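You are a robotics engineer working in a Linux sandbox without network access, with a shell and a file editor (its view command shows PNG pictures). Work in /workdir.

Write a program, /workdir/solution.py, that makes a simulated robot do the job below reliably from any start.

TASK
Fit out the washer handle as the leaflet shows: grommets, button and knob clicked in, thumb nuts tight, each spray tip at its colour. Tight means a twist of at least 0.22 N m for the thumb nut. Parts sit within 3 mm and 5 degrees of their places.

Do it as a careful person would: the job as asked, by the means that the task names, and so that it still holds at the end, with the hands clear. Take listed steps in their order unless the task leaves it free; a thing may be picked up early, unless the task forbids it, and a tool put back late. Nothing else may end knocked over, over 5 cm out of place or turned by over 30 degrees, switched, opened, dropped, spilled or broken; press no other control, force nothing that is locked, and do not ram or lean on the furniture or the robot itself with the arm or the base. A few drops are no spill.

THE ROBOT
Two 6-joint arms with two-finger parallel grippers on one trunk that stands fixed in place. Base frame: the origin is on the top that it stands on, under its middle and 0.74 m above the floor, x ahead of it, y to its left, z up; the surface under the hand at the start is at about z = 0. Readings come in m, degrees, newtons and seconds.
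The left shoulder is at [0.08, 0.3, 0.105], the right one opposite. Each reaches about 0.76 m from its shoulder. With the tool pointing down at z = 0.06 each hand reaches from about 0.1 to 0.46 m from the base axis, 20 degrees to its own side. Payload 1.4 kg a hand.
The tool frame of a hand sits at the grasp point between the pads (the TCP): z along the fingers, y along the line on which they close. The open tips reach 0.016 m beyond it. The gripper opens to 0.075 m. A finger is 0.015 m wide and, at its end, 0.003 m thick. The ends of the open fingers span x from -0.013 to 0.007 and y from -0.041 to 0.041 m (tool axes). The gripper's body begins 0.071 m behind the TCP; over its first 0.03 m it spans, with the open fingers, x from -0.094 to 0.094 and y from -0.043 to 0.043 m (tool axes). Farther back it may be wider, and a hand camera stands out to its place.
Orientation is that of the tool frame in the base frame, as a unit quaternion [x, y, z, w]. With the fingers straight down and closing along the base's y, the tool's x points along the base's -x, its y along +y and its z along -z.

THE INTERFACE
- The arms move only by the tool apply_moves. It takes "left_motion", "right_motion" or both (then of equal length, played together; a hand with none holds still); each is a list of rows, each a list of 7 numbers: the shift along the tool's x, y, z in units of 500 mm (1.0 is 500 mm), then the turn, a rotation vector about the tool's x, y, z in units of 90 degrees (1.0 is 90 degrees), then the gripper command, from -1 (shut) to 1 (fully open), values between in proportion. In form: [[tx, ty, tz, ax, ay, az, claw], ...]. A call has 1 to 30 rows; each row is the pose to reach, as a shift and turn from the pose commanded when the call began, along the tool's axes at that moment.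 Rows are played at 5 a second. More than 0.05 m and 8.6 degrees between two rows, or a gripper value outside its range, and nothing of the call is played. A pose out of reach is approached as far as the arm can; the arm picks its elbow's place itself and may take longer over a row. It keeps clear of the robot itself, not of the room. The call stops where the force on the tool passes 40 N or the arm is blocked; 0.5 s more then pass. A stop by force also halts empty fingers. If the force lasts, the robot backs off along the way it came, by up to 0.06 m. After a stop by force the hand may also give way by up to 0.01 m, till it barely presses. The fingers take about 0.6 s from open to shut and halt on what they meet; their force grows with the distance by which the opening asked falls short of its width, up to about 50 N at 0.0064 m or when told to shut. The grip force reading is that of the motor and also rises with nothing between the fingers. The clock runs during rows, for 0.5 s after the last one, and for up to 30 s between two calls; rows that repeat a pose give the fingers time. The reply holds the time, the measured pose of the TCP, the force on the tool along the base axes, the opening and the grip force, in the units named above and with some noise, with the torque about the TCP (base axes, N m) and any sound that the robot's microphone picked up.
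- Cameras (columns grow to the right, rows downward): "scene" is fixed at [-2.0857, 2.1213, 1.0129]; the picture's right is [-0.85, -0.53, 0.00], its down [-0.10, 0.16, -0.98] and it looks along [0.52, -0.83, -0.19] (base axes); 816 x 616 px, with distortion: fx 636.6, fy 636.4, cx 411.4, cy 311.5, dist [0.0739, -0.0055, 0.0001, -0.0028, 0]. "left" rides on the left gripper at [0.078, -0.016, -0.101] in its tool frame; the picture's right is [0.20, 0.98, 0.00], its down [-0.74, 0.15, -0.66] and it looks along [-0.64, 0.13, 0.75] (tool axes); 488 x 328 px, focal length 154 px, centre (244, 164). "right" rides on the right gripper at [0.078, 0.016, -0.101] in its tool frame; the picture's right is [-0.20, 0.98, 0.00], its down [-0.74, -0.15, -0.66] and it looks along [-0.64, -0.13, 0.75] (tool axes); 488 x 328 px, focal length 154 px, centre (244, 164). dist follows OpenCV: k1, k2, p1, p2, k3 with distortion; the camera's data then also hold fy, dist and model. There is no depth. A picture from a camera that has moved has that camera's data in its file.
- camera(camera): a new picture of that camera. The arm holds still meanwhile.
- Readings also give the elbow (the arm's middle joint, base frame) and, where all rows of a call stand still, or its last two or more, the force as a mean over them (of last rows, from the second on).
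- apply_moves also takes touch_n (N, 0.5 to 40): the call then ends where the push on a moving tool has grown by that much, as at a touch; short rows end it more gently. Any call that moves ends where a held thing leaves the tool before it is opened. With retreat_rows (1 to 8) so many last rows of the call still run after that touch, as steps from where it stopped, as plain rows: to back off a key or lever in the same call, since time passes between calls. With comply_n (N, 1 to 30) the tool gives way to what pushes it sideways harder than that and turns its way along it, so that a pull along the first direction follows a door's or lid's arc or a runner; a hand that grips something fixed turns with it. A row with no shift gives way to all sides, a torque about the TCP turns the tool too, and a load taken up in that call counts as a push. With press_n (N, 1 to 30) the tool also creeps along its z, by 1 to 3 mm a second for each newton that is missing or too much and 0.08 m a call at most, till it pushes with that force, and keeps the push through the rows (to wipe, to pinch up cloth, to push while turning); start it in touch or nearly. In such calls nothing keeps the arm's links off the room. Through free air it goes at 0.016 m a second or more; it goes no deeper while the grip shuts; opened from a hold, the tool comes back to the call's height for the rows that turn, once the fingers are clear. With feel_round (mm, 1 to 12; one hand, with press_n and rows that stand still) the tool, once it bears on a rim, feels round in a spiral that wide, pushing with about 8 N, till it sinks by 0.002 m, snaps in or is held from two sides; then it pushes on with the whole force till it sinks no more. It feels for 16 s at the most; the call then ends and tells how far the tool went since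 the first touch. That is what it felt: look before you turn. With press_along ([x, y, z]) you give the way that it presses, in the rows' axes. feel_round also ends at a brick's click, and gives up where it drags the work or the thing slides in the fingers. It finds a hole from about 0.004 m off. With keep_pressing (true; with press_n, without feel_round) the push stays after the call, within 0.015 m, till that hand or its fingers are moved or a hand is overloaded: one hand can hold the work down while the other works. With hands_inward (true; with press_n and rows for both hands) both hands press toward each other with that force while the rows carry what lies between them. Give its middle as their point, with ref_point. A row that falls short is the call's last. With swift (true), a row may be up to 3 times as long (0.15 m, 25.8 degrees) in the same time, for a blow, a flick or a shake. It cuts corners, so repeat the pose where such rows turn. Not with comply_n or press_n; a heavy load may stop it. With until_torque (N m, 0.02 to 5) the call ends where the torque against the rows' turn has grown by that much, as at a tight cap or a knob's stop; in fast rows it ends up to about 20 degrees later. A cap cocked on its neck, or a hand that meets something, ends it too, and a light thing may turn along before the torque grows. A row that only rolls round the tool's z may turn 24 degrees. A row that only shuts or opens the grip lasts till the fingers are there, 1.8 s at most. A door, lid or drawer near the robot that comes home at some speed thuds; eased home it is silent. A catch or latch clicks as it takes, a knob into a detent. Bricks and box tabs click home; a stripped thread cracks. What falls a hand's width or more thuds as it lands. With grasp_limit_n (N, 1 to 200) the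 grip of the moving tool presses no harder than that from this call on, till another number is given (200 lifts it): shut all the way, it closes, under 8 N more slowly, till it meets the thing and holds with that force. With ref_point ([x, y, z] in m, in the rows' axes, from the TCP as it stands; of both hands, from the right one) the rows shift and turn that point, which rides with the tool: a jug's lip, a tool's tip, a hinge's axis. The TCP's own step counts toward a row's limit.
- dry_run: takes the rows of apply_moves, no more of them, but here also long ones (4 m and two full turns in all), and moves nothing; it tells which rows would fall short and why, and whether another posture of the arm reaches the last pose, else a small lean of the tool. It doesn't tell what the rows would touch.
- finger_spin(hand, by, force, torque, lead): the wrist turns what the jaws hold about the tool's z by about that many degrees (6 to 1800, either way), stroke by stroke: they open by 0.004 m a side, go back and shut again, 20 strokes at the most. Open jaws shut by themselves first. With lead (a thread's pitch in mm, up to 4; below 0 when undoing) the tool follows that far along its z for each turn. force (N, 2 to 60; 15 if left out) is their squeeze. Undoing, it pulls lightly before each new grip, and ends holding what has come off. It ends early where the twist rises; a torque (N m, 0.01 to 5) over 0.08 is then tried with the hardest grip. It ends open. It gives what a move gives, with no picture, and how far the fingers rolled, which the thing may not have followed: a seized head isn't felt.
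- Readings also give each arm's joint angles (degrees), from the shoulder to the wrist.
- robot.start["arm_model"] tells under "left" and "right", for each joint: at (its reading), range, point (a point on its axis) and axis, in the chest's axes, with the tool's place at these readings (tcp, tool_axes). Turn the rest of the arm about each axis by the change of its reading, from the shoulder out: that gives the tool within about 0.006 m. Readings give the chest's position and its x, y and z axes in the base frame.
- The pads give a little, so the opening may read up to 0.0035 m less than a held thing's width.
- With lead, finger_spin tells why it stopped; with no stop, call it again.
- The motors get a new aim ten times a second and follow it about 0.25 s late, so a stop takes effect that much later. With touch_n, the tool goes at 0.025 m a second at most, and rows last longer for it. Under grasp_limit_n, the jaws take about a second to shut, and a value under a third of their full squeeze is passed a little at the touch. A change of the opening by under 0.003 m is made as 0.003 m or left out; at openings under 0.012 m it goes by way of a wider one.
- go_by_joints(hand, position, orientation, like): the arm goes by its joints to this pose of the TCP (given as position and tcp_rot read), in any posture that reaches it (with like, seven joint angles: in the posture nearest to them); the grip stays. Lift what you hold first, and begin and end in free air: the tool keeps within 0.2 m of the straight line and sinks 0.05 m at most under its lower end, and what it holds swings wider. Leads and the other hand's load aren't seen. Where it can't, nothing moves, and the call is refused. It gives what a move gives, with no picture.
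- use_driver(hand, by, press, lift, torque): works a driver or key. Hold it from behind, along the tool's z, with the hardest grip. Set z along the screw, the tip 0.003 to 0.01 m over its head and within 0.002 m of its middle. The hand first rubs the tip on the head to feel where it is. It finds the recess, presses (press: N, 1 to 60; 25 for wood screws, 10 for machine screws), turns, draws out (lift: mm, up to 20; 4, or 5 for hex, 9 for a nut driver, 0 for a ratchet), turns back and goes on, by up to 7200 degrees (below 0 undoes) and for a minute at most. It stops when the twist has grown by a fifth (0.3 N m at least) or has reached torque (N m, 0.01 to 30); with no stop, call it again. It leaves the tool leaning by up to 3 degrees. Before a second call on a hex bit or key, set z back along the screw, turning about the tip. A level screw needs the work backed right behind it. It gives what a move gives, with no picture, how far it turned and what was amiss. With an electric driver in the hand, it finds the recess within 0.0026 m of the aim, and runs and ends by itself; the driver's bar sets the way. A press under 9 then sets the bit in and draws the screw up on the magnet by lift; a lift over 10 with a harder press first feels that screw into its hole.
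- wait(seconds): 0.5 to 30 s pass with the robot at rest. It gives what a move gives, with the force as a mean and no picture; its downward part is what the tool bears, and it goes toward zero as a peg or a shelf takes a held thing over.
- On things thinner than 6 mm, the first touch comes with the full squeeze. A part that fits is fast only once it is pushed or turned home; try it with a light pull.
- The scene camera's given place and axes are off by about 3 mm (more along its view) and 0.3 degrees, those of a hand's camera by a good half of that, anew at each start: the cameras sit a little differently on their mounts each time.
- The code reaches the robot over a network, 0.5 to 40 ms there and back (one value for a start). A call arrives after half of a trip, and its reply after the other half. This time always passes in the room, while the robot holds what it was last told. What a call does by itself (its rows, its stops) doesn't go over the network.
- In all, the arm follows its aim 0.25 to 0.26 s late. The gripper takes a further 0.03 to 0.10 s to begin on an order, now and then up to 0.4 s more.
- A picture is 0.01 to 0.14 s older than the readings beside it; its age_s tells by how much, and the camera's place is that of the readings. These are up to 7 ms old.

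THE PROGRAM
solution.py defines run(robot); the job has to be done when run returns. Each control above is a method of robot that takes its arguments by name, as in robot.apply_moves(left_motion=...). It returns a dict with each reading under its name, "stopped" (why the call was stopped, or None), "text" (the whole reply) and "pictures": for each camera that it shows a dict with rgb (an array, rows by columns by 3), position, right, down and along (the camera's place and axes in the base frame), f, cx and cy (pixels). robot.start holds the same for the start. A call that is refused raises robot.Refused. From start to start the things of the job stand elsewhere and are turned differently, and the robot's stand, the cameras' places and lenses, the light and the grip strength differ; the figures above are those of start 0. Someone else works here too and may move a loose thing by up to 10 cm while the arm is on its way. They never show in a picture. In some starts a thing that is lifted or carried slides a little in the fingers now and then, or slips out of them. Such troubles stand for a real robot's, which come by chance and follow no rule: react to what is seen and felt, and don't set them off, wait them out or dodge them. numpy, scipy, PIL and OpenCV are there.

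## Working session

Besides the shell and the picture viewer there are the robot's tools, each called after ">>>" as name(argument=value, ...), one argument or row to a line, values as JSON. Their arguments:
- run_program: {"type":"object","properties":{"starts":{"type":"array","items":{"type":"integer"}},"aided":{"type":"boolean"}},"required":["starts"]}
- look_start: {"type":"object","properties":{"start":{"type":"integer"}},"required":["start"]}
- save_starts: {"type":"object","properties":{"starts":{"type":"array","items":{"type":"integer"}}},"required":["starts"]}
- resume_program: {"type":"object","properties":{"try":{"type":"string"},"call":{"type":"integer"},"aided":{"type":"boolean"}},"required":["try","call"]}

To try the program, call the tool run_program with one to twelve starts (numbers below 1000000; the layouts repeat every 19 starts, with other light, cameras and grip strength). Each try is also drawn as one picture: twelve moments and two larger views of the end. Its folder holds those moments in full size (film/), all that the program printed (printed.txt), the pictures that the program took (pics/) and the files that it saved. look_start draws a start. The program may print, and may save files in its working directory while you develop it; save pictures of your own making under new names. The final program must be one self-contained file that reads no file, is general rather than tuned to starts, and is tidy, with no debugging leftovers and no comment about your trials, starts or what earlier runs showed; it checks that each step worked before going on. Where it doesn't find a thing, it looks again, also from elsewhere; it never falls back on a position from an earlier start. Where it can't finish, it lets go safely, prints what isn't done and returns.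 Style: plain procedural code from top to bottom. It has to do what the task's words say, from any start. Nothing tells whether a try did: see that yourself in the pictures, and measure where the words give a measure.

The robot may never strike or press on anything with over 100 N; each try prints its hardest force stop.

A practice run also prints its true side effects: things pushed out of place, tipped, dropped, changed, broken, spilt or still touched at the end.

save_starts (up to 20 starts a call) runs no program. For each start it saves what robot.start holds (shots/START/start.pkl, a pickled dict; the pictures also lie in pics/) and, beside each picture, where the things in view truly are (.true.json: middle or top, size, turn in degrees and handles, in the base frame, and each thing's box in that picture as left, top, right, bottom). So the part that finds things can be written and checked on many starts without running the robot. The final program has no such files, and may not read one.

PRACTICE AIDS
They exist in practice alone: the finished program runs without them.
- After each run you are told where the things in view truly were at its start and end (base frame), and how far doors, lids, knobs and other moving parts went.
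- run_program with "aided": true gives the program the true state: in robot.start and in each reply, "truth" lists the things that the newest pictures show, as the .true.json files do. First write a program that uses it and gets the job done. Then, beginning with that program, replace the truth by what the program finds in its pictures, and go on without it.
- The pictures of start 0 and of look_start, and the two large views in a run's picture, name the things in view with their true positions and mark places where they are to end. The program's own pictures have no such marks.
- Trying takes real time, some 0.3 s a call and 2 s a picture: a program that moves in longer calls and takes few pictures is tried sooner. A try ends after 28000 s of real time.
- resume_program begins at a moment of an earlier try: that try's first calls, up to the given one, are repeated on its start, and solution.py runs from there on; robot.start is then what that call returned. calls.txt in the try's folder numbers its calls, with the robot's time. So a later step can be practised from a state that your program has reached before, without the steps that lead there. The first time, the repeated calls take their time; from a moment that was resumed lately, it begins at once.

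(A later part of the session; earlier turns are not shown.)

```bash
cd /workdir; cat src/p6_plan.py; cat src/p3_start.py
```

```text
# ---------------------------------------------------------------- ways to hold a part

# Where each kind may be gripped, in mm: the point, the line of closing, the width, the depth on the pads and a cost.
X, Y = (1, 0, 0), (0, 1, 0)
PLATE_HOLDS = [((x, 0, 4.5), Y, 32, 3, 1.0) for x in (-10, 15)]
HOLDS = {GROMMET.name: [((0, 0, 11.5), Y, 27, 3.5, 0), ((0, 0, 13), Y, 27, 1.6, 1.5)],
         NUT.name: [((0, 0, 11.5), Y, 29.6, 5.5, 0), ((0, 0, 14.5), Y, 29.6, 2, 1.2)],
         BUTTON.name: [((0, 0, 14), Y, 27, 3.5, 0), ((0, 0, 15.5), Y, 27, 2.5, 1.2)],
         KNOB.name: [((0, 0, 9), Y, 30, 6, 0), ((0, 0, 14.5), Y, 30, 2, 1.2)],
         CLEANER.name: [((0, 0, 29), Y, 15, 7, 0)],
         **{tip.name: [((0, 0, 24.5), Y, 20.6, 6, 0), ((0, 0, 8), Y, 11, 3.5, 1)] for tip in TIPS},
         HOOK.name: [((59, 0, 40), Y, 31.6, 12, 0), ((69, 8, 51.5), X, 30, 5, 1), ((69, -8, 51.5), X, 30, 5, 1)]
         + PLATE_HOLDS,
         HOLDER.name: [((58, 0, 36), Y, 42.6, 12, 0), ((58, 17.4, 42), X, 10, 3.5, 1), ((58, -17.4, 42), X, 10, 3.5, 1)]
         + PLATE_HOLDS}
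SPARE_WIDTH = 0.011
SLIM = TIPS + [CLEANER]


def grips_of(kind):
    """All poses in the tool frame in which a part can sit between the pads, with their widths and costs."""
    if not hasattr(kind, "grips"):
        grips = []
        for point, closing, width, depth, cost in HOLDS[kind.name]:
            depths = [(depth, 0.0)] + [(2.5, 0.6)] * (3.5 < depth < 10)
            for sign, angle, (depth, extra) in itertools.product((1, -1)[:1 + (kind.turns == 1)], range(0, 360, 8), depths):
                y = sign * np.array(closing, float)
                z = turn(y * angle * DEG) @ -UP
                axes = np.c_[cross(y, z), y, z]
                tool = frame(np.array(point) / 1000 - axes @ [0.001, 0, FINGER_END - depth / 1000], axes)
                hand = hand_balls(1, width / 1000 + 0.002)
                if gap_of(apply(tool, hand[:, :3]), hand[:, 3], kind.solids) > -0.0004:
                    grips.append((inverse(tool), width / 1000, cost + extra))
        kind.grips, kind.widths, kind.grip_costs = map(np.array, zip(*grips))
    return kind.grips


def spun(pose, count):
    """A pose turned round the part's own axis in so many even steps."""
    return np.array([pose @ frame([0, 0, 0], rot_z(2 * np.pi * k / count)) for k in range(count)])


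def tool_costs(arm, tools, widths, solids, strict):
    """How awkward each tool pose is to work in; infinite where it is out of reach or lacks room."""
    costs = np.full(len(tools), np.inf)
    lean, slant = np.arccos(np.clip(-tools[:, 2, 2], -1, 1)), np.abs(tools[:, 2, 1])
    ok = np.flatnonzero((lean < 65 * DEG) & (slant < 0.45))
    q = rough_joints(arm, tools[ok])
    spare = np.minimum(joint_room(q), joint_room(rough_joints(arm, shifted_up(tools[ok], 0.035))) + 2 * DEG)
    able = spare > (5 if strict else 0.5) * DEG
    ok, q, spare = ok[able], q[able], spare[able]
    costs[ok] = ((lean[ok] / (32 * DEG)) ** 2 + (slant[ok] / 0.25) ** 2 + 4 * DEG / spare + (q[:, 4] / (45 * DEG)) ** 2
                 + (q[:, 5] / (130 * DEG)) ** 2 + ramp(q[:, 2], -25 * DEG, -65 * DEG) ** 2 * 3)
    for failed in arm.failures:
        alike = (norm(tools[ok, :3, 3] - failed[:3, 3]) < 0.025) & (np.sum(tools[ok, :3, :3] * failed[:3, :3], (1, 2)) > 2.88)
        costs[ok] += 2 * alike
    for width in np.unique(widths[ok]):
        some = ok[widths[ok] == width]
        gaps = room(arm, tools[some], width + SPARE_WIDTH, solids, limit=0.012, tips=0.004)
        costs[some] += np.where(gaps > (0.002 if strict else -0.002), (0.004 / np.maximum(gaps, 0.0015)) ** 2, np.inf)
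    return costs


def shifted_up(poses, rise):
    return poses + rise * np.outer([0, 0, 1, 0], [0, 0, 0, 1])


def reach_table(arm, part, poses, strict=True):
    """The tool poses and costs for each pose of a part (rows) and each grip on it (columns), or the grip it is held in."""
    if arm.held is part:
        grips, widths = arm.grip[None], np.array([round(arm.width, 3)])
    else:
        grips, widths = grips_of(part.kind), part.kind.widths
    tools = poses[:, None] @ np.linalg.inv(grips)[None]
    costs = tool_costs(arm, tools.reshape(-1, 4, 4), np.tile(widths, len(poses)), surroundings(arm, part), strict)
    return tools, costs.reshape(tools.shape[:2])


def pick_poses(kind, pose):
    """A part's pose in all the turns round its axis that look the same."""
    return spun(pose, kind.turns) if kind.turns else spun(frame(pose[:3, 3], levelled(pose[:3, :3])), 24)


def levelled(axes):
    """Axes turned round their own z until their y is level."""
    return axes @ rot_z(np.arctan2(axes[2, 1], axes[2, 0]) if abs(axes[2, 2]) < 0.995 else 0)


def seat_poses(part):
    return spun(part.seat, 1 if part.kind.turns == 1 else 36)


def seat_costs(arm, part, strict=True):
    """The costs of fitting a part in each turn of its seat, where a leaning tool counts double."""
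    tools, costs = reach_table(arm, part, shifted_up(seat_poses(part), 0.002), strict)
    return costs + (np.arccos(np.clip(-tools[..., 2, 2], -1, 1)) / (32 * DEG)) ** 2


def stations(part):
    """Free flat places to set a part down at: one handy for each arm and one for both."""
    spots = np.array([(x, y, 0.0) for x in np.arange(-0.2, 0.15, 0.012) for y in np.arange(-0.42, 0.43, 0.012)])
    rim = circle(0, 0, 0, part.kind.radius + 0.012, 0.008)[:, :3]
    floors = floor_under(spots[:, None] + rim)
    spots[:, 2] = floor_under(spots)
    spots = spots[(floors == spots[:, 2:]).all(1) & (spots[:, 2] < BOARD_Z + 0.001)]
    solids = [solid for solid in surroundings(job.left, part) if solid not in (BENCH, BOARD, BOARD_RIM)]
    gaps = gap_of((spots + 0.02 * UP)[:, None], np.zeros(1), solids, 0.12) - part.kind.radius
    far = [np.abs(norm(spots - apply(base_frame(arm.model), [0.06, 0.3 * arm.side, 0])) - 0.35) for arm in job.arms]
    crowding = np.where(gaps > 0.022, np.maximum(0.07 - gaps, 0) * 3, np.inf) + 0.03 * (spots[:, 2] < BOARD_Z)
    return [spots[k] for k in {np.argmin(way + crowding) for way in (*far, np.maximum(*far))}]


def landing(kind, tilt):
    """The tilt, in whole degrees, in which a turned part comes to rest if it is let go at another."""
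    angles = np.arange(181) * DEG
    heights = -((kind.skin - kind.centre) @ [np.sin(angles), 0 * angles, np.cos(angles)]).min(0)
    tilt = int(np.clip(tilt, 0, 180))
    for _ in range(60):
        first = max(tilt - 4, 0)
        tilt = first + int(heights[first:tilt + 5].argmin())
    return tilt


def releases(kind, pose):
    """The ways up in which a part may be let go, each with the way up in which it then comes to rest."""
    if kind.turns == 1:
        return [(up, up) for up in kind.rests if up[2] == 1 or abs(up[2]) < 0.55 and tilt_of(pose) > 100 * DEG]
    pairs = {(tilt, landing(kind, tilt)) for tilt in range(0, 181, 12)
             if abs(landing(kind, tilt + 9) - landing(kind, tilt - 9)) < 25}
    pairs |= {(rest, rest) for _, rest in pairs}
    return [[rot_y(tilt * DEG) @ UP for tilt in pair] for pair in sorted(pairs) if pair[1] > 0 or kind not in SLIM]


def standing_at(kind, spot, axes):
    pose = frame(spot, axes) @ frame(-kind.middle)
    return shifted(pose, (spot[2] - apply(pose, kind.skin)[:, 2].min()) * UP)


def stopovers(part, origin):
    """Poses in which a part may be let go on its way. Those that end in the same rest have the same state."""
    kind, options = part.kind, []
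    for (n, spot), (up, rest), yaw in itertools.product(enumerate(stations(part)), releases(kind, origin), range(0, 360, 30)):
        pose, end = [standing_at(kind, spot, rot_z(yaw * DEG) @ aligning(way, UP)) for way in (up, rest)]
        options.append(Record(pose=pose, rest=end, depth=0.0, cost=(norm(up - rest) / 0.55) ** 2,
                              state=(n, *rest.round(2), yaw * (kind.turns == 1 or abs(rest[2]) < 0.99))))
    for n, hole in enumerate(rack_holes() if kind in SLIM else []):
        depth = kind.solids[-2 if kind in TIPS else 1].low[2]
        pose = frame([*hole, RACK_Z - depth])
        if gap_of(apply(pose, kind.middle)[None], np.zeros(1), others_of(part)) > 0.02:
            options += [Record(pose=T, rest=T, depth=depth, cost=0.0, state=("rack", n)) for T in spun(pose, 12)]
    return options


def turns_at(kind, pose):
    """The turns of a part round its axis that a grip planned for a stopover can have."""
    return spun(pose, 1 if kind.turns == 1 else 2)


def plan_move(part, strict=True):
    """The cheapest way to bring a part to its seat. Gives the first leg: arm, grip, tool pose and where to."""
    kind = part.kind
    picks = [reach_table(arm, part, pick_poses(kind, part.pose), strict) for arm in job.arms]
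    starts = np.array([costs.min(0) + kind.grip_costs + 0.2 * arm.parked for arm, (_, costs) in zip(job.arms, picks)])
    seats = np.array([seat_costs(arm, part, strict).min(0) for arm in job.arms])
    totals, chosen = starts + seats, []
    options = stopovers(part, part.pose) if totals.min() > 5.5 and np.isfinite(starts.min()) else []
    if options:
        poses = np.array([turns_at(kind, option.pose) for option in options])
        tables = np.array([reach_table(arm, part, poses.reshape(-1, 4, 4))[1].reshape(*poses.shape[:2], -1).min(1)
                           for arm in job.arms])
        costs, names = np.array([option.cost for option in options]), [option.state for option in options]
        states, ends = np.array([names.index(name) for name in names]), seats
        for _ in range(3):
            onward = np.full(len(options), np.inf)
            np.minimum.at(onward, states, np.where(costs < 1e-6, (tables + kind.grip_costs + ends[:, None]).min((0, 2)), np.inf))
            legs = tables + (onward[states] + costs + 3)[:, None]
            ends = np.minimum(seats, legs.min(1))
        legs = legs + starts[:, None]
        if legs.min() < totals.min():
            best = np.unravel_index(legs.argmin(), legs.shape)[1]
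            totals, chosen = legs[:, best], [option for option in options if option.state == options[best].state]
    if not np.isfinite(totals.min()):
        return plan_move(part, False) if strict else None
    side, grip = np.unravel_index(totals.argmin(), totals.shape)
    tools, costs = picks[side]
    return Record(arm=job.arms[side], tool=tools[costs[:, grip].argmin(), grip], grip=kind.grips[grip],
                  width=kind.widths[grip], stopovers=chosen, cost=totals.min() + 10 * (not strict))


def make_parts():
    """The parts in the leaflet's order, each with its seat."""
    seats = [(GROMMET, hole, -0.007) for hole in TIP_HOLES]
    seats += [(BUTTON, BUTTON_HOLE, -0.01), (KNOB, SPINDLE, 0.001), (HOOK, (STUD_X, STUD_Y), 0.0),
              (HOLDER, (STUD_X, -STUD_Y), 0.0), (NUT, (STUD_X, STUD_Y), 0.0078), (NUT, (STUD_X, -STUD_Y), 0.0078)]
    seats += [(tip, hole, -0.008) for tip, hole in zip(TIPS, TIP_HOLES)] + [(CLEANER, CLEANER_HOLE, -0.0177)]
    return [Record(kind=kind, seat=frame([*place, PANEL_Z + height]), pose=None, last=None, origin=None,
                   sure=False, pushes=0, turned=0.0, clicked=False, fitted=False, failures=0)
            for kind, place, height in seats]
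# ---------------------------------------------------------------- the hand's shape and the room round it

# A finger from its tip up: height in the tool frame, its far edge and its thickness.
FINGER = np.array([(0.016, -0.006, 0.003), (0.011, -0.011, 0.0036), (0.004, -0.017, 0.0048), (-0.004, -0.022, 0.006),
                   (-0.013, -0.028, 0.0075), (-0.026, -0.042, 0.013), (-0.04, -0.06, 0.019), (-0.05, -0.098, 0.024),
                   (-0.07, -0.098, 0.024)])
FINGER_NEAR, FINGER_END = 0.0075, 0.016
FINGER_OUTLINES = [(-1, [(0.0075, 0.0129, -0.0287), (0.0075, 0.0072, -0.0138), (0.0075, 0.0036, 0.0112)]),
                   (-1, [(0.0075, 0.0030, 0.0127), (0.0075, 0.0007, 0.0131)]),
                   (-1, [(0.0031, 0, 0.0154), (-0.0103, 0, 0.0115), (-0.0163, 0, 0.0046), (-0.0246, 0, -0.0121)]),
                   (1, [(-0.0178, 0, 0.0022), (-0.0064, 0, 0.0141), (0.0009, 0, 0.0165)]),
                   (1, [(0.0075, -0.0008, 0.0126), (0.0075, 0.0018, 0.0138)]),
                   (1, [(0.0075, 0.0033, 0.0109), (0.0075, 0.0059, -0.0112), (0.0075, 0.0101, -0.0232)])]
# The room that the robot itself keeps free round an arm's foot, from the middle of that foot.
ARM_FOOT = box(-0.04, 0.04, -0.106, 0.106, -0.1, 0.063)


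def finger_edges(side, width):
    edges = []
    for sign, outline in FINGER_OUTLINES:
        points = ((np.array(outline) + [-0.0002, width / 2, -0.0005]) * [1, sign * side, 1])[::-side]
        edges += [segment(a, b, 0.003 if len(outline) > 2 else 0.0007) for a, b in zip(points, points[1:])]
    return with_contrast(np.vstack(edges), (-1, -1, -1))


def free_of_hand(arm, width):
    """Which pixels of the hand's camera look past the hand."""
    camera = Record(pose=camera_mount(arm), f=job.focal, centre=(np.array(job.picture_size[::-1]) - 1) / 2)
    pieces = [list(itertools.product((-0.094, 0.008), (-0.05, 0.05), (-0.066, -0.1))),
              list(itertools.product((-0.075, -0.012), (-0.034, 0.034), (-0.1, -0.13))),
              list(itertools.product((-0.098, 0.008), (-0.025, 0.025), (-0.056, -0.07)))]
    for sign, k in itertools.product((-1, 1), range(len(FINGER) - 1)):
        pieces.append([(x, sign * (width / 2 + y), z) for z, far, thick in FINGER[k:k + 2]
                       for x in (far, FINGER_NEAR) for y in (0, thick)])
    hand = np.zeros(job.picture_size, np.uint8)
    for piece in pieces:
        cv2.fillConvexPoly(hand, cv2.convexHull(np.rint(project(camera, np.array(piece))[0]).astype(np.int32)), 1)
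    hand[:1] = hand[-1:] = hand[:, :1] = hand[:, -1:] = 1
    return cv2.dilate(hand, np.ones((5, 5), np.uint8)) == 0


@functools.lru_cache(64)
def hand_balls(side, width):
    """Balls (x, y, z, radius) that cover the hand, in the tool frame."""
    balls = []
    for sign, (z, far, thick) in itertools.product((-1, 1), FINGER):
        for x in np.linspace(far, FINGER_NEAR, 2 + int((FINGER_NEAR - far) / (0.006 + thick))):
            balls += [(x, sign * (width / 2 + y), z, 0) for y in (0, thick)]
    balls += [(x, y, -0.078, 0.016) for x in (-0.08, -0.044, -0.008) for y in (-0.03, 0, 0.03)]
    balls += [(x + 0.0042 * s, (0.0206 * s - y) * side, z, 0.003) for s in (-1, 1)
              for x, y, z in ((0.0943, 0.0193, -0.0865), (0.1097, 0.0224, -0.1045))]
    balls += [(-0.044, 0, z, 0.036) for z in (-0.11, -0.14, -0.17, -0.2)]
    return np.array(balls + [(0.088, -0.018 * side, -0.11, 0.018), (0.04, -0.01 * side, -0.115, 0.01)])


def surroundings(arm, without=None):
    """The solids that an arm has to keep clear of."""
    other = job.right if arm is job.left else job.left
    solids = [BENCH] + FIXTURE + POSTS + BACKDROP + job.unexplored
    solids += placed([drum(0.04, 0, 0.1, x=0.06, y=0.3 * arm.side), drum(0.08, 0, 0.45, x=0.06, y=0.3 * other.side),
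                      box(0.015, 0.105, 0.3 * other.side - 0.11, 0.3 * other.side + 0.11, 0, 0.06),
                      drum(0.07, 0, 0.05), drum(0.04, 0, 0.9)], base_frame(arm.model))
    for part in job.parts:
        if part.pose is not None and part is not without and part is not arm.held:
            solids += placed(part.kind.solids, part.pose)
    return solids


def gap_of(balls, radii, solids, limit=0.05):
    """The least distance, up to a limit, from each row of balls to any of the solids."""
    gaps = np.full(balls.shape[:-1], limit)
    low, high = balls - (radii + limit)[..., None], balls + (radii + limit)[..., None]
    least, most = low.reshape(-1, 3).min(0, initial=9), high.reshape(-1, 3).max(0, initial=-9)
    for solid in solids:
        middle, half = (solid.low + solid.high) / 2, (solid.high - solid.low) / 2
        if solid.pose is not None:
            middle, half = apply(solid.pose, middle), np.abs(solid.pose[:3, :3]) @ half
        a, b = middle - half, middle + half
        if (a > most).any() or (b < least).any():
            continue
        near = (low[..., 2] < b[2]) & (low[..., 1] < b[1]) & (high[..., 1] > a[1])
        near &= (low[..., 0] < b[0]) & (high[..., 0] > a[0])
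        if near.any():
            gaps[near] = np.minimum(gaps[near], distance_to(solid, balls[near]) - np.broadcast_to(radii, near.shape)[near])
    return gaps.min(-1)


def spread_over(poses, points):
    return np.einsum("nij,pj->npi", poses[:, :3, :3], points[:, :3]) + poses[:, None, :3, 3]


def own_room(arm, q, hand):
    """The room between the hand and its own arm, as the robot reckons it from the joints, and the elbow's place."""
    upper, fore, wrist = [Rotation.from_euler("ZY", np.c_[q[:, 0], q[:, 1:k].sum(1)]) for k in (2, 3, 4)]
    shoulder, upward = np.c_[0.02 * np.cos(q[:, 0]), 0.02 * np.sin(q[:, 0]), 0.105 + 0 * q[:, 0]], upper.apply(UP)
    elbow = shoulder + UPPER_ARM * upward
    poses = np.zeros((len(q), 4, 4))
    poses[:, :3, :3] = (wrist * Rotation.from_euler("XZ", q[:, 4:])).as_matrix()
    poses[:, :3, 3] = elbow + fore.apply(FOREARM) - WRIST_LINK * wrist.apply(UP)
    hand = np.minimum(hand[hand[:, 0] < 0.09], [0.08, 1, 1, 1])
    balls = spread_over(poses, HAND_LINK + hand[:, :3] @ FINGERS_DOWN)
    along = np.clip(np.sum((balls - shoulder[:, None]) * upward[:, None], -1), 0, UPPER_ARM)
    gaps = np.minimum(norm(balls - shoulder[:, None] - along[..., None] * upward[:, None]) - 0.049, distance_to(ARM_FOOT, balls))
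    return (gaps - hand[:, 3]).min(1), elbow + [0.06, 0.3 * arm.side, 0]


def room(arm, poses, width, solids, load=None, limit=0.03, tips=0.0):
    """The room that the hand, its load and the arm's links have in each of the tool poses.

    The fingers' ends may come nearer to what lies under them, by the length given as tips.
    """
    hand = hand_balls(arm.side, width)
    count = len(hand)
    if load is not None:
        hand = np.vstack([hand, np.c_[load, np.zeros(len(load))]])
    own, elbow = own_room(arm, np.nan_to_num(rough_joints(arm, poses)), hand)
    balls, elbow = spread_over(poses, hand), apply(base_frame(arm.model), elbow)
    forearm = elbow[:, None] + np.linspace(0, 0.9, 7)[:, None] * (balls[:, count - 3] - elbow)[:, None]
    balls[:, :count, 2] += tips * np.clip((hand[:count, 2] + 0.03) / 0.03, 0, 1)
    gaps = gap_of(np.hstack([balls, forearm]), np.r_[hand[:, 3], [0.035] * 7], solids, limit)
    return np.minimum(gaps, 2 * own)


def load_of(arm):
    return None if arm.held is None else apply(arm.grip, arm.held.kind.skin)


# ---------------------------------------------------------------- going from place to place


def raised(q, rise, draw=0.0):
    """Joint angles with the wrist higher and drawn in, the tool leaning only where it has to."""
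    x, _, z = rot_y(q[1]) @ [0, 0, UPPER_ARM] + rot_y(q[1] + q[2]) @ FOREARM + [-draw, 0, rise]
    a, b = UPPER_ARM, norm(FOREARM)
    x = min(x, np.sqrt(max(max(a + b - 0.012, np.hypot(x + draw, z - rise)) ** 2 - z * z, 0.01)))
    d = min(np.hypot(x, z), a + b - 1e-4)
    q1 = np.arctan2(x, z) - np.arccos((a * a + d * d - b * b) / (2 * a * d))
    q2 = np.pi - np.arccos((a * a + b * b - d * d) / (2 * a * b)) - np.arctan2(FOREARM[0], FOREARM[2])
    return np.clip([q[0], q1, q2, q[1] + q[2] + q[3] - q1 - q2, q[4], q[5]], JOINT_LOW, JOINT_HIGH)


def poses_of(arm, path):
    return np.array([arm.fix @ true_chain(arm, q, 0.0)[2] for q in path])


def joint_line(arm, a, b):
    step = step_between(*poses_of(arm, [a, b]))
    count = int(max(norm(step[:3]) / 0.04, np.abs(b - a).max() / (7 * DEG), norm(step[3:]) / (7 * DEG))) + 1
    return [a + (b - a) * (k + 1) / count for k in range(count)]


def lifting(arm, q, rise):
    """Joint angles that lift the hand: straight up, or slanting outward where the arm itself is in the way."""
    heights = [h for h in (0.008, 0.018, 0.032, 0.055, 0.085, 0.12) if h < rise - 0.005] + [rise]
    paths = [[raised(q, h, -slant * h) for h in heights] for slant in (0, 0.4, 0.8, 1.4)]
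    return max(paths, key=lambda path: min(own_room(arm, np.array(path), hand_balls(arm.side, 0.04))[0].min(), 0.005))


def above(arm, tool, rise):
    """The pose over a tool pose, or the one back along the fingers where the arm itself is in the way."""
    poses = np.array([shifted(tool, rise * UP), shifted(tool, rise * tool[:3, 2] / min(tool[2, 2], -0.7))])
    gaps = own_room(arm, np.nan_to_num(rough_joints(arm, poses)), hand_balls(arm.side, 0.04))[0]
    return poses[np.argmax(np.minimum(gaps, 0.005))]


def travel(arm, goal, width=None, margin=0.02):
    """Go to a pose over whatever stands in the way: straight up, across and straight down."""
    end = joints_for(arm, goal)
    if joint_room(end) < -2 * DEG:
        return False
    if arm.calls > 50:
        anchor(arm)
    end, solids, best = np.clip(end, JOINT_LOW, JOINT_HIGH), surroundings(arm), (-1.0, None)
    heights = [tool_pose(arm)[2, 3], goal[2, 3]]
    widest = arm.width if width is None else max(width, arm.width)
    for draw, height in itertools.product((0, 0.08), (0.0, 0.07, 0.09, 0.11, 0.13, 0.15, 0.18, 0.22)):
        up = [arm.q] + lifting(arm, arm.q, max(height - heights[0], 0))
        down = lifting(arm, end, max(height - heights[1], 0))[::-1] + [end]
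        middle = raised((up[-1] + down[0]) / 2, 0, draw)
        across = [up[-1]] + joint_line(arm, up[-1], middle) + joint_line(arm, middle, down[0])
        gap = room(arm, poses_of(arm, across), widest, solids, load_of(arm)).min()
        if gap > best[0] + 0.002:
            best = gap, up[1:], across[1:] + down[1:]
        if gap >= margin:
            break
    if best[0] < min(0.004, room(arm, poses_of(arm, [arm.q, end]), widest, solids).min() - 0.002):
        return False
    aims, count = with_friction(arm, best[1] + best[2]), len(best[1])
    if width is not None and count > 1:
        return play(arm, aims[:count]) and play(arm, aims[count:] + aims[-1:], width)
    return play(arm, aims + aims[-1:], width)


def park(arm):
    """Draw an arm back over its own side, where it is in nobody's way."""
    if not arm.parked:
        arm.parked = travel(arm, base_frame(arm.model) @ frame([0.24, 0.5 * arm.side, 0.17],
                                                               tool_axes(25 * DEG * arm.side, 12 * DEG)))


def use(arm):
    """Make way for an arm. Gives whether the other one is out of its way."""
    other = job.right if arm is job.left else job.left
    park(other)
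    arm.parked = False
    return other.parked


# ---------------------------------------------------------------- choosing where to look from


def view_poses(arm, targets, count, ranges):
    """Random reachable tool poses from which the camera has one of the targets in sight."""
    random, base = job.random, base_frame(arm.model)
    aims = targets[random.integers(len(targets), size=count)]
    bearing = aims - apply(base, [0.06, 0.3 * arm.side, 0])
    bearing = np.arctan2(bearing[:, 1], bearing[:, 0])
    angles = np.c_[bearing, random.uniform([-25, -20, -110], [25, 40, 110], (count, 3)) * DEG]
    axes = (Rotation.from_euler("ZY", angles[:, [0, 2]] * [1, -1]) * Rotation.from_euler("XZ", angles[:, [1, 3]] * [0.6, 1]))
    poses = np.tile(np.eye(4), (count, 1, 1))
    poses[:, :3, :3] = axes.as_matrix() @ FINGERS_DOWN
    rays = unit(np.c_[random.uniform([-0.9, -0.8], [0.9, -0.1], (count, 2)), np.ones(count)])
    sights = apply(arm.mount, rays * random.uniform(*ranges, (count, 1)))
    poses[:, :3, 3] = aims - np.einsum("nij,nj->ni", poses[:, :3, :3], sights)
    return poses[joint_room(rough_joints(arm, poses)) > 4 * DEG]


def sharpness(cameras, free, targets):
    """Pixels per millimetre with which each camera sees each target; zero where it doesn't."""
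    local = np.einsum("nji,ntj->nti", cameras[:, :3, :3], targets - cameras[:, None, :3, 3])
    depth = np.maximum(local[..., 2], 1e-3)
    pixels = local[..., :2] / depth[..., None] * job.focal + np.array(job.picture_size[::-1]) / 2
    roomy = Record(free=cv2.erode(free.astype(np.uint8), np.ones((25, 25), np.uint8)) > 0)
    return in_sight(roomy, pixels, depth) * job.focal / 1000 / np.sqrt(depth * norm(local))


def best_view(arms, targets, merit, ranges=(0.15, 0.3), count=1200):
    """The arm and the tool pose whose view of the targets has the most merit."""
    best = (0.0, None, None)
    for arm in arms:
        poses = view_poses(arm, targets, count, ranges)
        cameras = poses @ arm.mount
        quality = sharpness(cameras, free_of_hand(arm, arm.width), targets)
        solids, order = surroundings(arm), np.argsort(-merit(arm, poses, quality))
        for k in range(0, len(order), 40):
            batch = order[k:k + 40]
            clear = batch[room(arm, poses[batch], OPEN_WIDTH, solids, load_of(arm)) > 0.022][:8]
            for n in clear:
                quality[n, hidden(targets, cameras[n, :3, 3], FIXTURE)] = 0
            if len(clear):
                values = merit(arm, poses[clear], quality[clear]) * (1.0 if not arm.parked else 0.85)
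                if values.max() > best[0]:
                    best = values.max(), arm, poses[clear[values.argmax()]]
                break
    return best


def look_from(arm, pose):
    return look(arm) if pose is not None and use(arm) and travel(arm, pose) else None


# ---------------------------------------------------------------- getting ready


def go_unsighted(arm, position, axes):
    """Move high over the bench by the readings alone."""
    q = solve_joints(arm.side, frame(position, axes))
    if joint_room(q) > 0:
        play(arm, [raised(arm.q, max(0.15 - chain(arm.side, arm.q)[2][2, 3], 0)), q, q], 0.0)


def find_bearings(arm):
    """Find the panel with this arm's camera and calibrate the arm on it. Gives the views."""
    labels = np.array([[LABEL_X, y, PANEL_Z] for _, y in TIP_HOLES] + [[-0.09, y, PANEL_Z] for y in (-0.15, 0, 0.15)])
    other = job.right if arm is job.left else job.left
    for attempt in range(6):
        if other.sightings:
            arm.mean[:5] = arm.model[:5] = other.model[:5]
            _, _, pose = best_view([arm], labels, lambda a, poses, seen: np.minimum(seen, 0.7).sum(1), (0.22, 0.35))
            if pose is None or not use(arm) or not travel(arm, pose, 0.0):
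                continue
        else:
            x, y, heading = [(0.28, 0.15, -15), (0.24, 0.25, -10), (0.24, 0.05, -25)][attempt % 3]
            go_unsighted(arm, [x - 0.04 * (attempt // 3), y * arm.side, 0.15], tool_axes(heading * DEG * arm.side, 3 * DEG))
        views = [find_panel(arm)]
        if views[0]:
            break
    else:
        return []
    set_grip(arm, OPEN_WIDTH)

    def novelty(arm, poses, seen):
        apart = norm(rough_joints(arm, poses)[:, None] - np.array([sighting[0] for sighting in arm.sightings])).min(1)
        return np.minimum(seen, 0.9).sum(1) * np.minimum(apart / (0.5 + 0.25 * len(arm.sightings)), 1)

    for _ in range(4):
        _, _, pose = best_view([arm], labels, novelty)
        view = look_from(arm, pose)
        if view:
            sight_fingers(view)
            views.append(view)
    recalibrate(arm, views)
    return views


def begin(robot):
    """Clear the view and calibrate both arms. Gives their views, or none if the handle was not found."""
    picture = robot.start["pictures"]["left"]
    job.robot, job.random, job.focal = robot, np.random.default_rng(0), picture["f"]
    job.picture_size, job.parts = picture["rgb"].shape[:2], make_parts()
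    job.unexplored, job.board, job.shaken = [box(-0.3, 0.3, -0.6, 0.6, 0, 0.095)], np.eye(4), False
    job.left, job.right = job.arms = make_arm("left", 1), make_arm("right", -1)
    take_readings(robot.start)
    for arm in job.arms:
        arm.aim = arm.q
        go_unsighted(arm, [0.24, 0.5 * arm.side, 0.17], tool_axes(25 * DEG * arm.side, 12 * DEG))
    job.right.parked = True
    left = find_bearings(job.left)
    right = find_bearings(job.right) if left else []
    return left + right if right else []


def survey(spots, need=1.3):
    """Look until every spot has been seen well enough. Gives the views."""
    lack, views = np.full(len(spots), need), []
    for _ in range(14):
        wanted = lack > 0.25
        if not wanted.any():
            break
        gain, arm, pose = best_view(job.arms, spots[wanted], lambda arm, poses, seen: np.minimum(
            np.minimum(seen, 0.8) * (seen > 0.42), lack[wanted]).sum(1), (0.2, 0.32))
        if gain < 0.012 * len(spots):
            break
        view = look_from(arm, pose)
        if view:
            if arm.width > 0.07 and len(arm.finger_sightings) < 8:
                sight_fingers(view)
            seen = sharpness(view.pose[None], view.free, spots)[0] * ~hidden(spots, view.pose[:3, 3], FIXTURE)
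            lack -= np.minimum(seen, 0.8) * (seen > 0.42)
            views.append(view)
    return views


def spots_in(xs, ys):
    """A grid of places just over the bench, the board and the panel."""
    spots = np.array([(x, y, 0.0) for x in np.arange(*xs, 0.03) for y in np.arange(*ys, 0.03)])
    spots[:, 2] = floor_under(spots) + 0.01
    return spots[gap_of(spots[:, None], np.zeros(1), BACKDROP) > 0]


def floor_under(points):
    """The height of the bench or the fixture under each point."""
    height = np.zeros(points.shape[:-1])
    for solid in FIXTURE:
        over = np.all((points[..., :2] > solid.low[:2]) & (points[..., :2] < solid.high[:2]), -1)
        height = np.where(over, np.maximum(height, solid.high[2]), height)
    return height
```

```bash
cd /workdir; sed -n 526,562p runs/028_start92/calls.txt | tr '\n' ';'; python - <<'E'
import cv2,numpy as np
ims=[]
for n in (531,536,540,549,556):
    im=cv2.imread(f'/workdir/runs/028_start92/pics/{n}_left.png')[::-1,::-1]
    im=(255*(im/255)**0.55).astype('u1')
    im=cv2.resize(im[120:260,175:315],(490,490),interpolation=cv2.INTER_CUBIC)
    cv2.putText(im,str(n),(4,16),0,0.55,(0,255,255),1); ims.append(im)
ims.append(ims[0]*0)
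cv2.imwrite('/tmp/m.png',np.vstack([np.hstack(ims[:3]),np.hstack(ims[3:])]))
E
```

```text
526 672.2 s apply_moves;527 673.3 s apply_moves;528 673.4 s camera;529 677.8 s apply_moves;530 677.8 s camera;531 680.2 s apply_moves;532 680.3 s camera;533 683.1 s apply_moves;534 683.1 s camera;535 700.8 s apply_moves;536 700.8 s camera;537 702.6 s apply_moves;538 703.5 s apply_moves;539 704.5 s apply_moves;540 705.4 s apply_moves;541 705.5 s camera;542 706.6 s apply_moves;543 711.2 s apply_moves;544 712.6 s apply_moves;545 712.6 s camera;546 713.6 s apply_moves;547 714.6 s apply_moves;548 715.5 s apply_moves;549 716.4 s apply_moves;550 717.4 s apply_moves;551 718.7 s apply_moves;552 718.7 s camera;553 719.8 s apply_moves;554 720.7 s apply_moves;555 721.6 s apply_moves;556 722.6 s apply_moves;557 723.5 s apply_moves;558 724.6 s apply_moves;559 724.7 s camera;560 725.6 s go_by_joints;561 729.0 s apply_moves;562 729.0 s camera;
```

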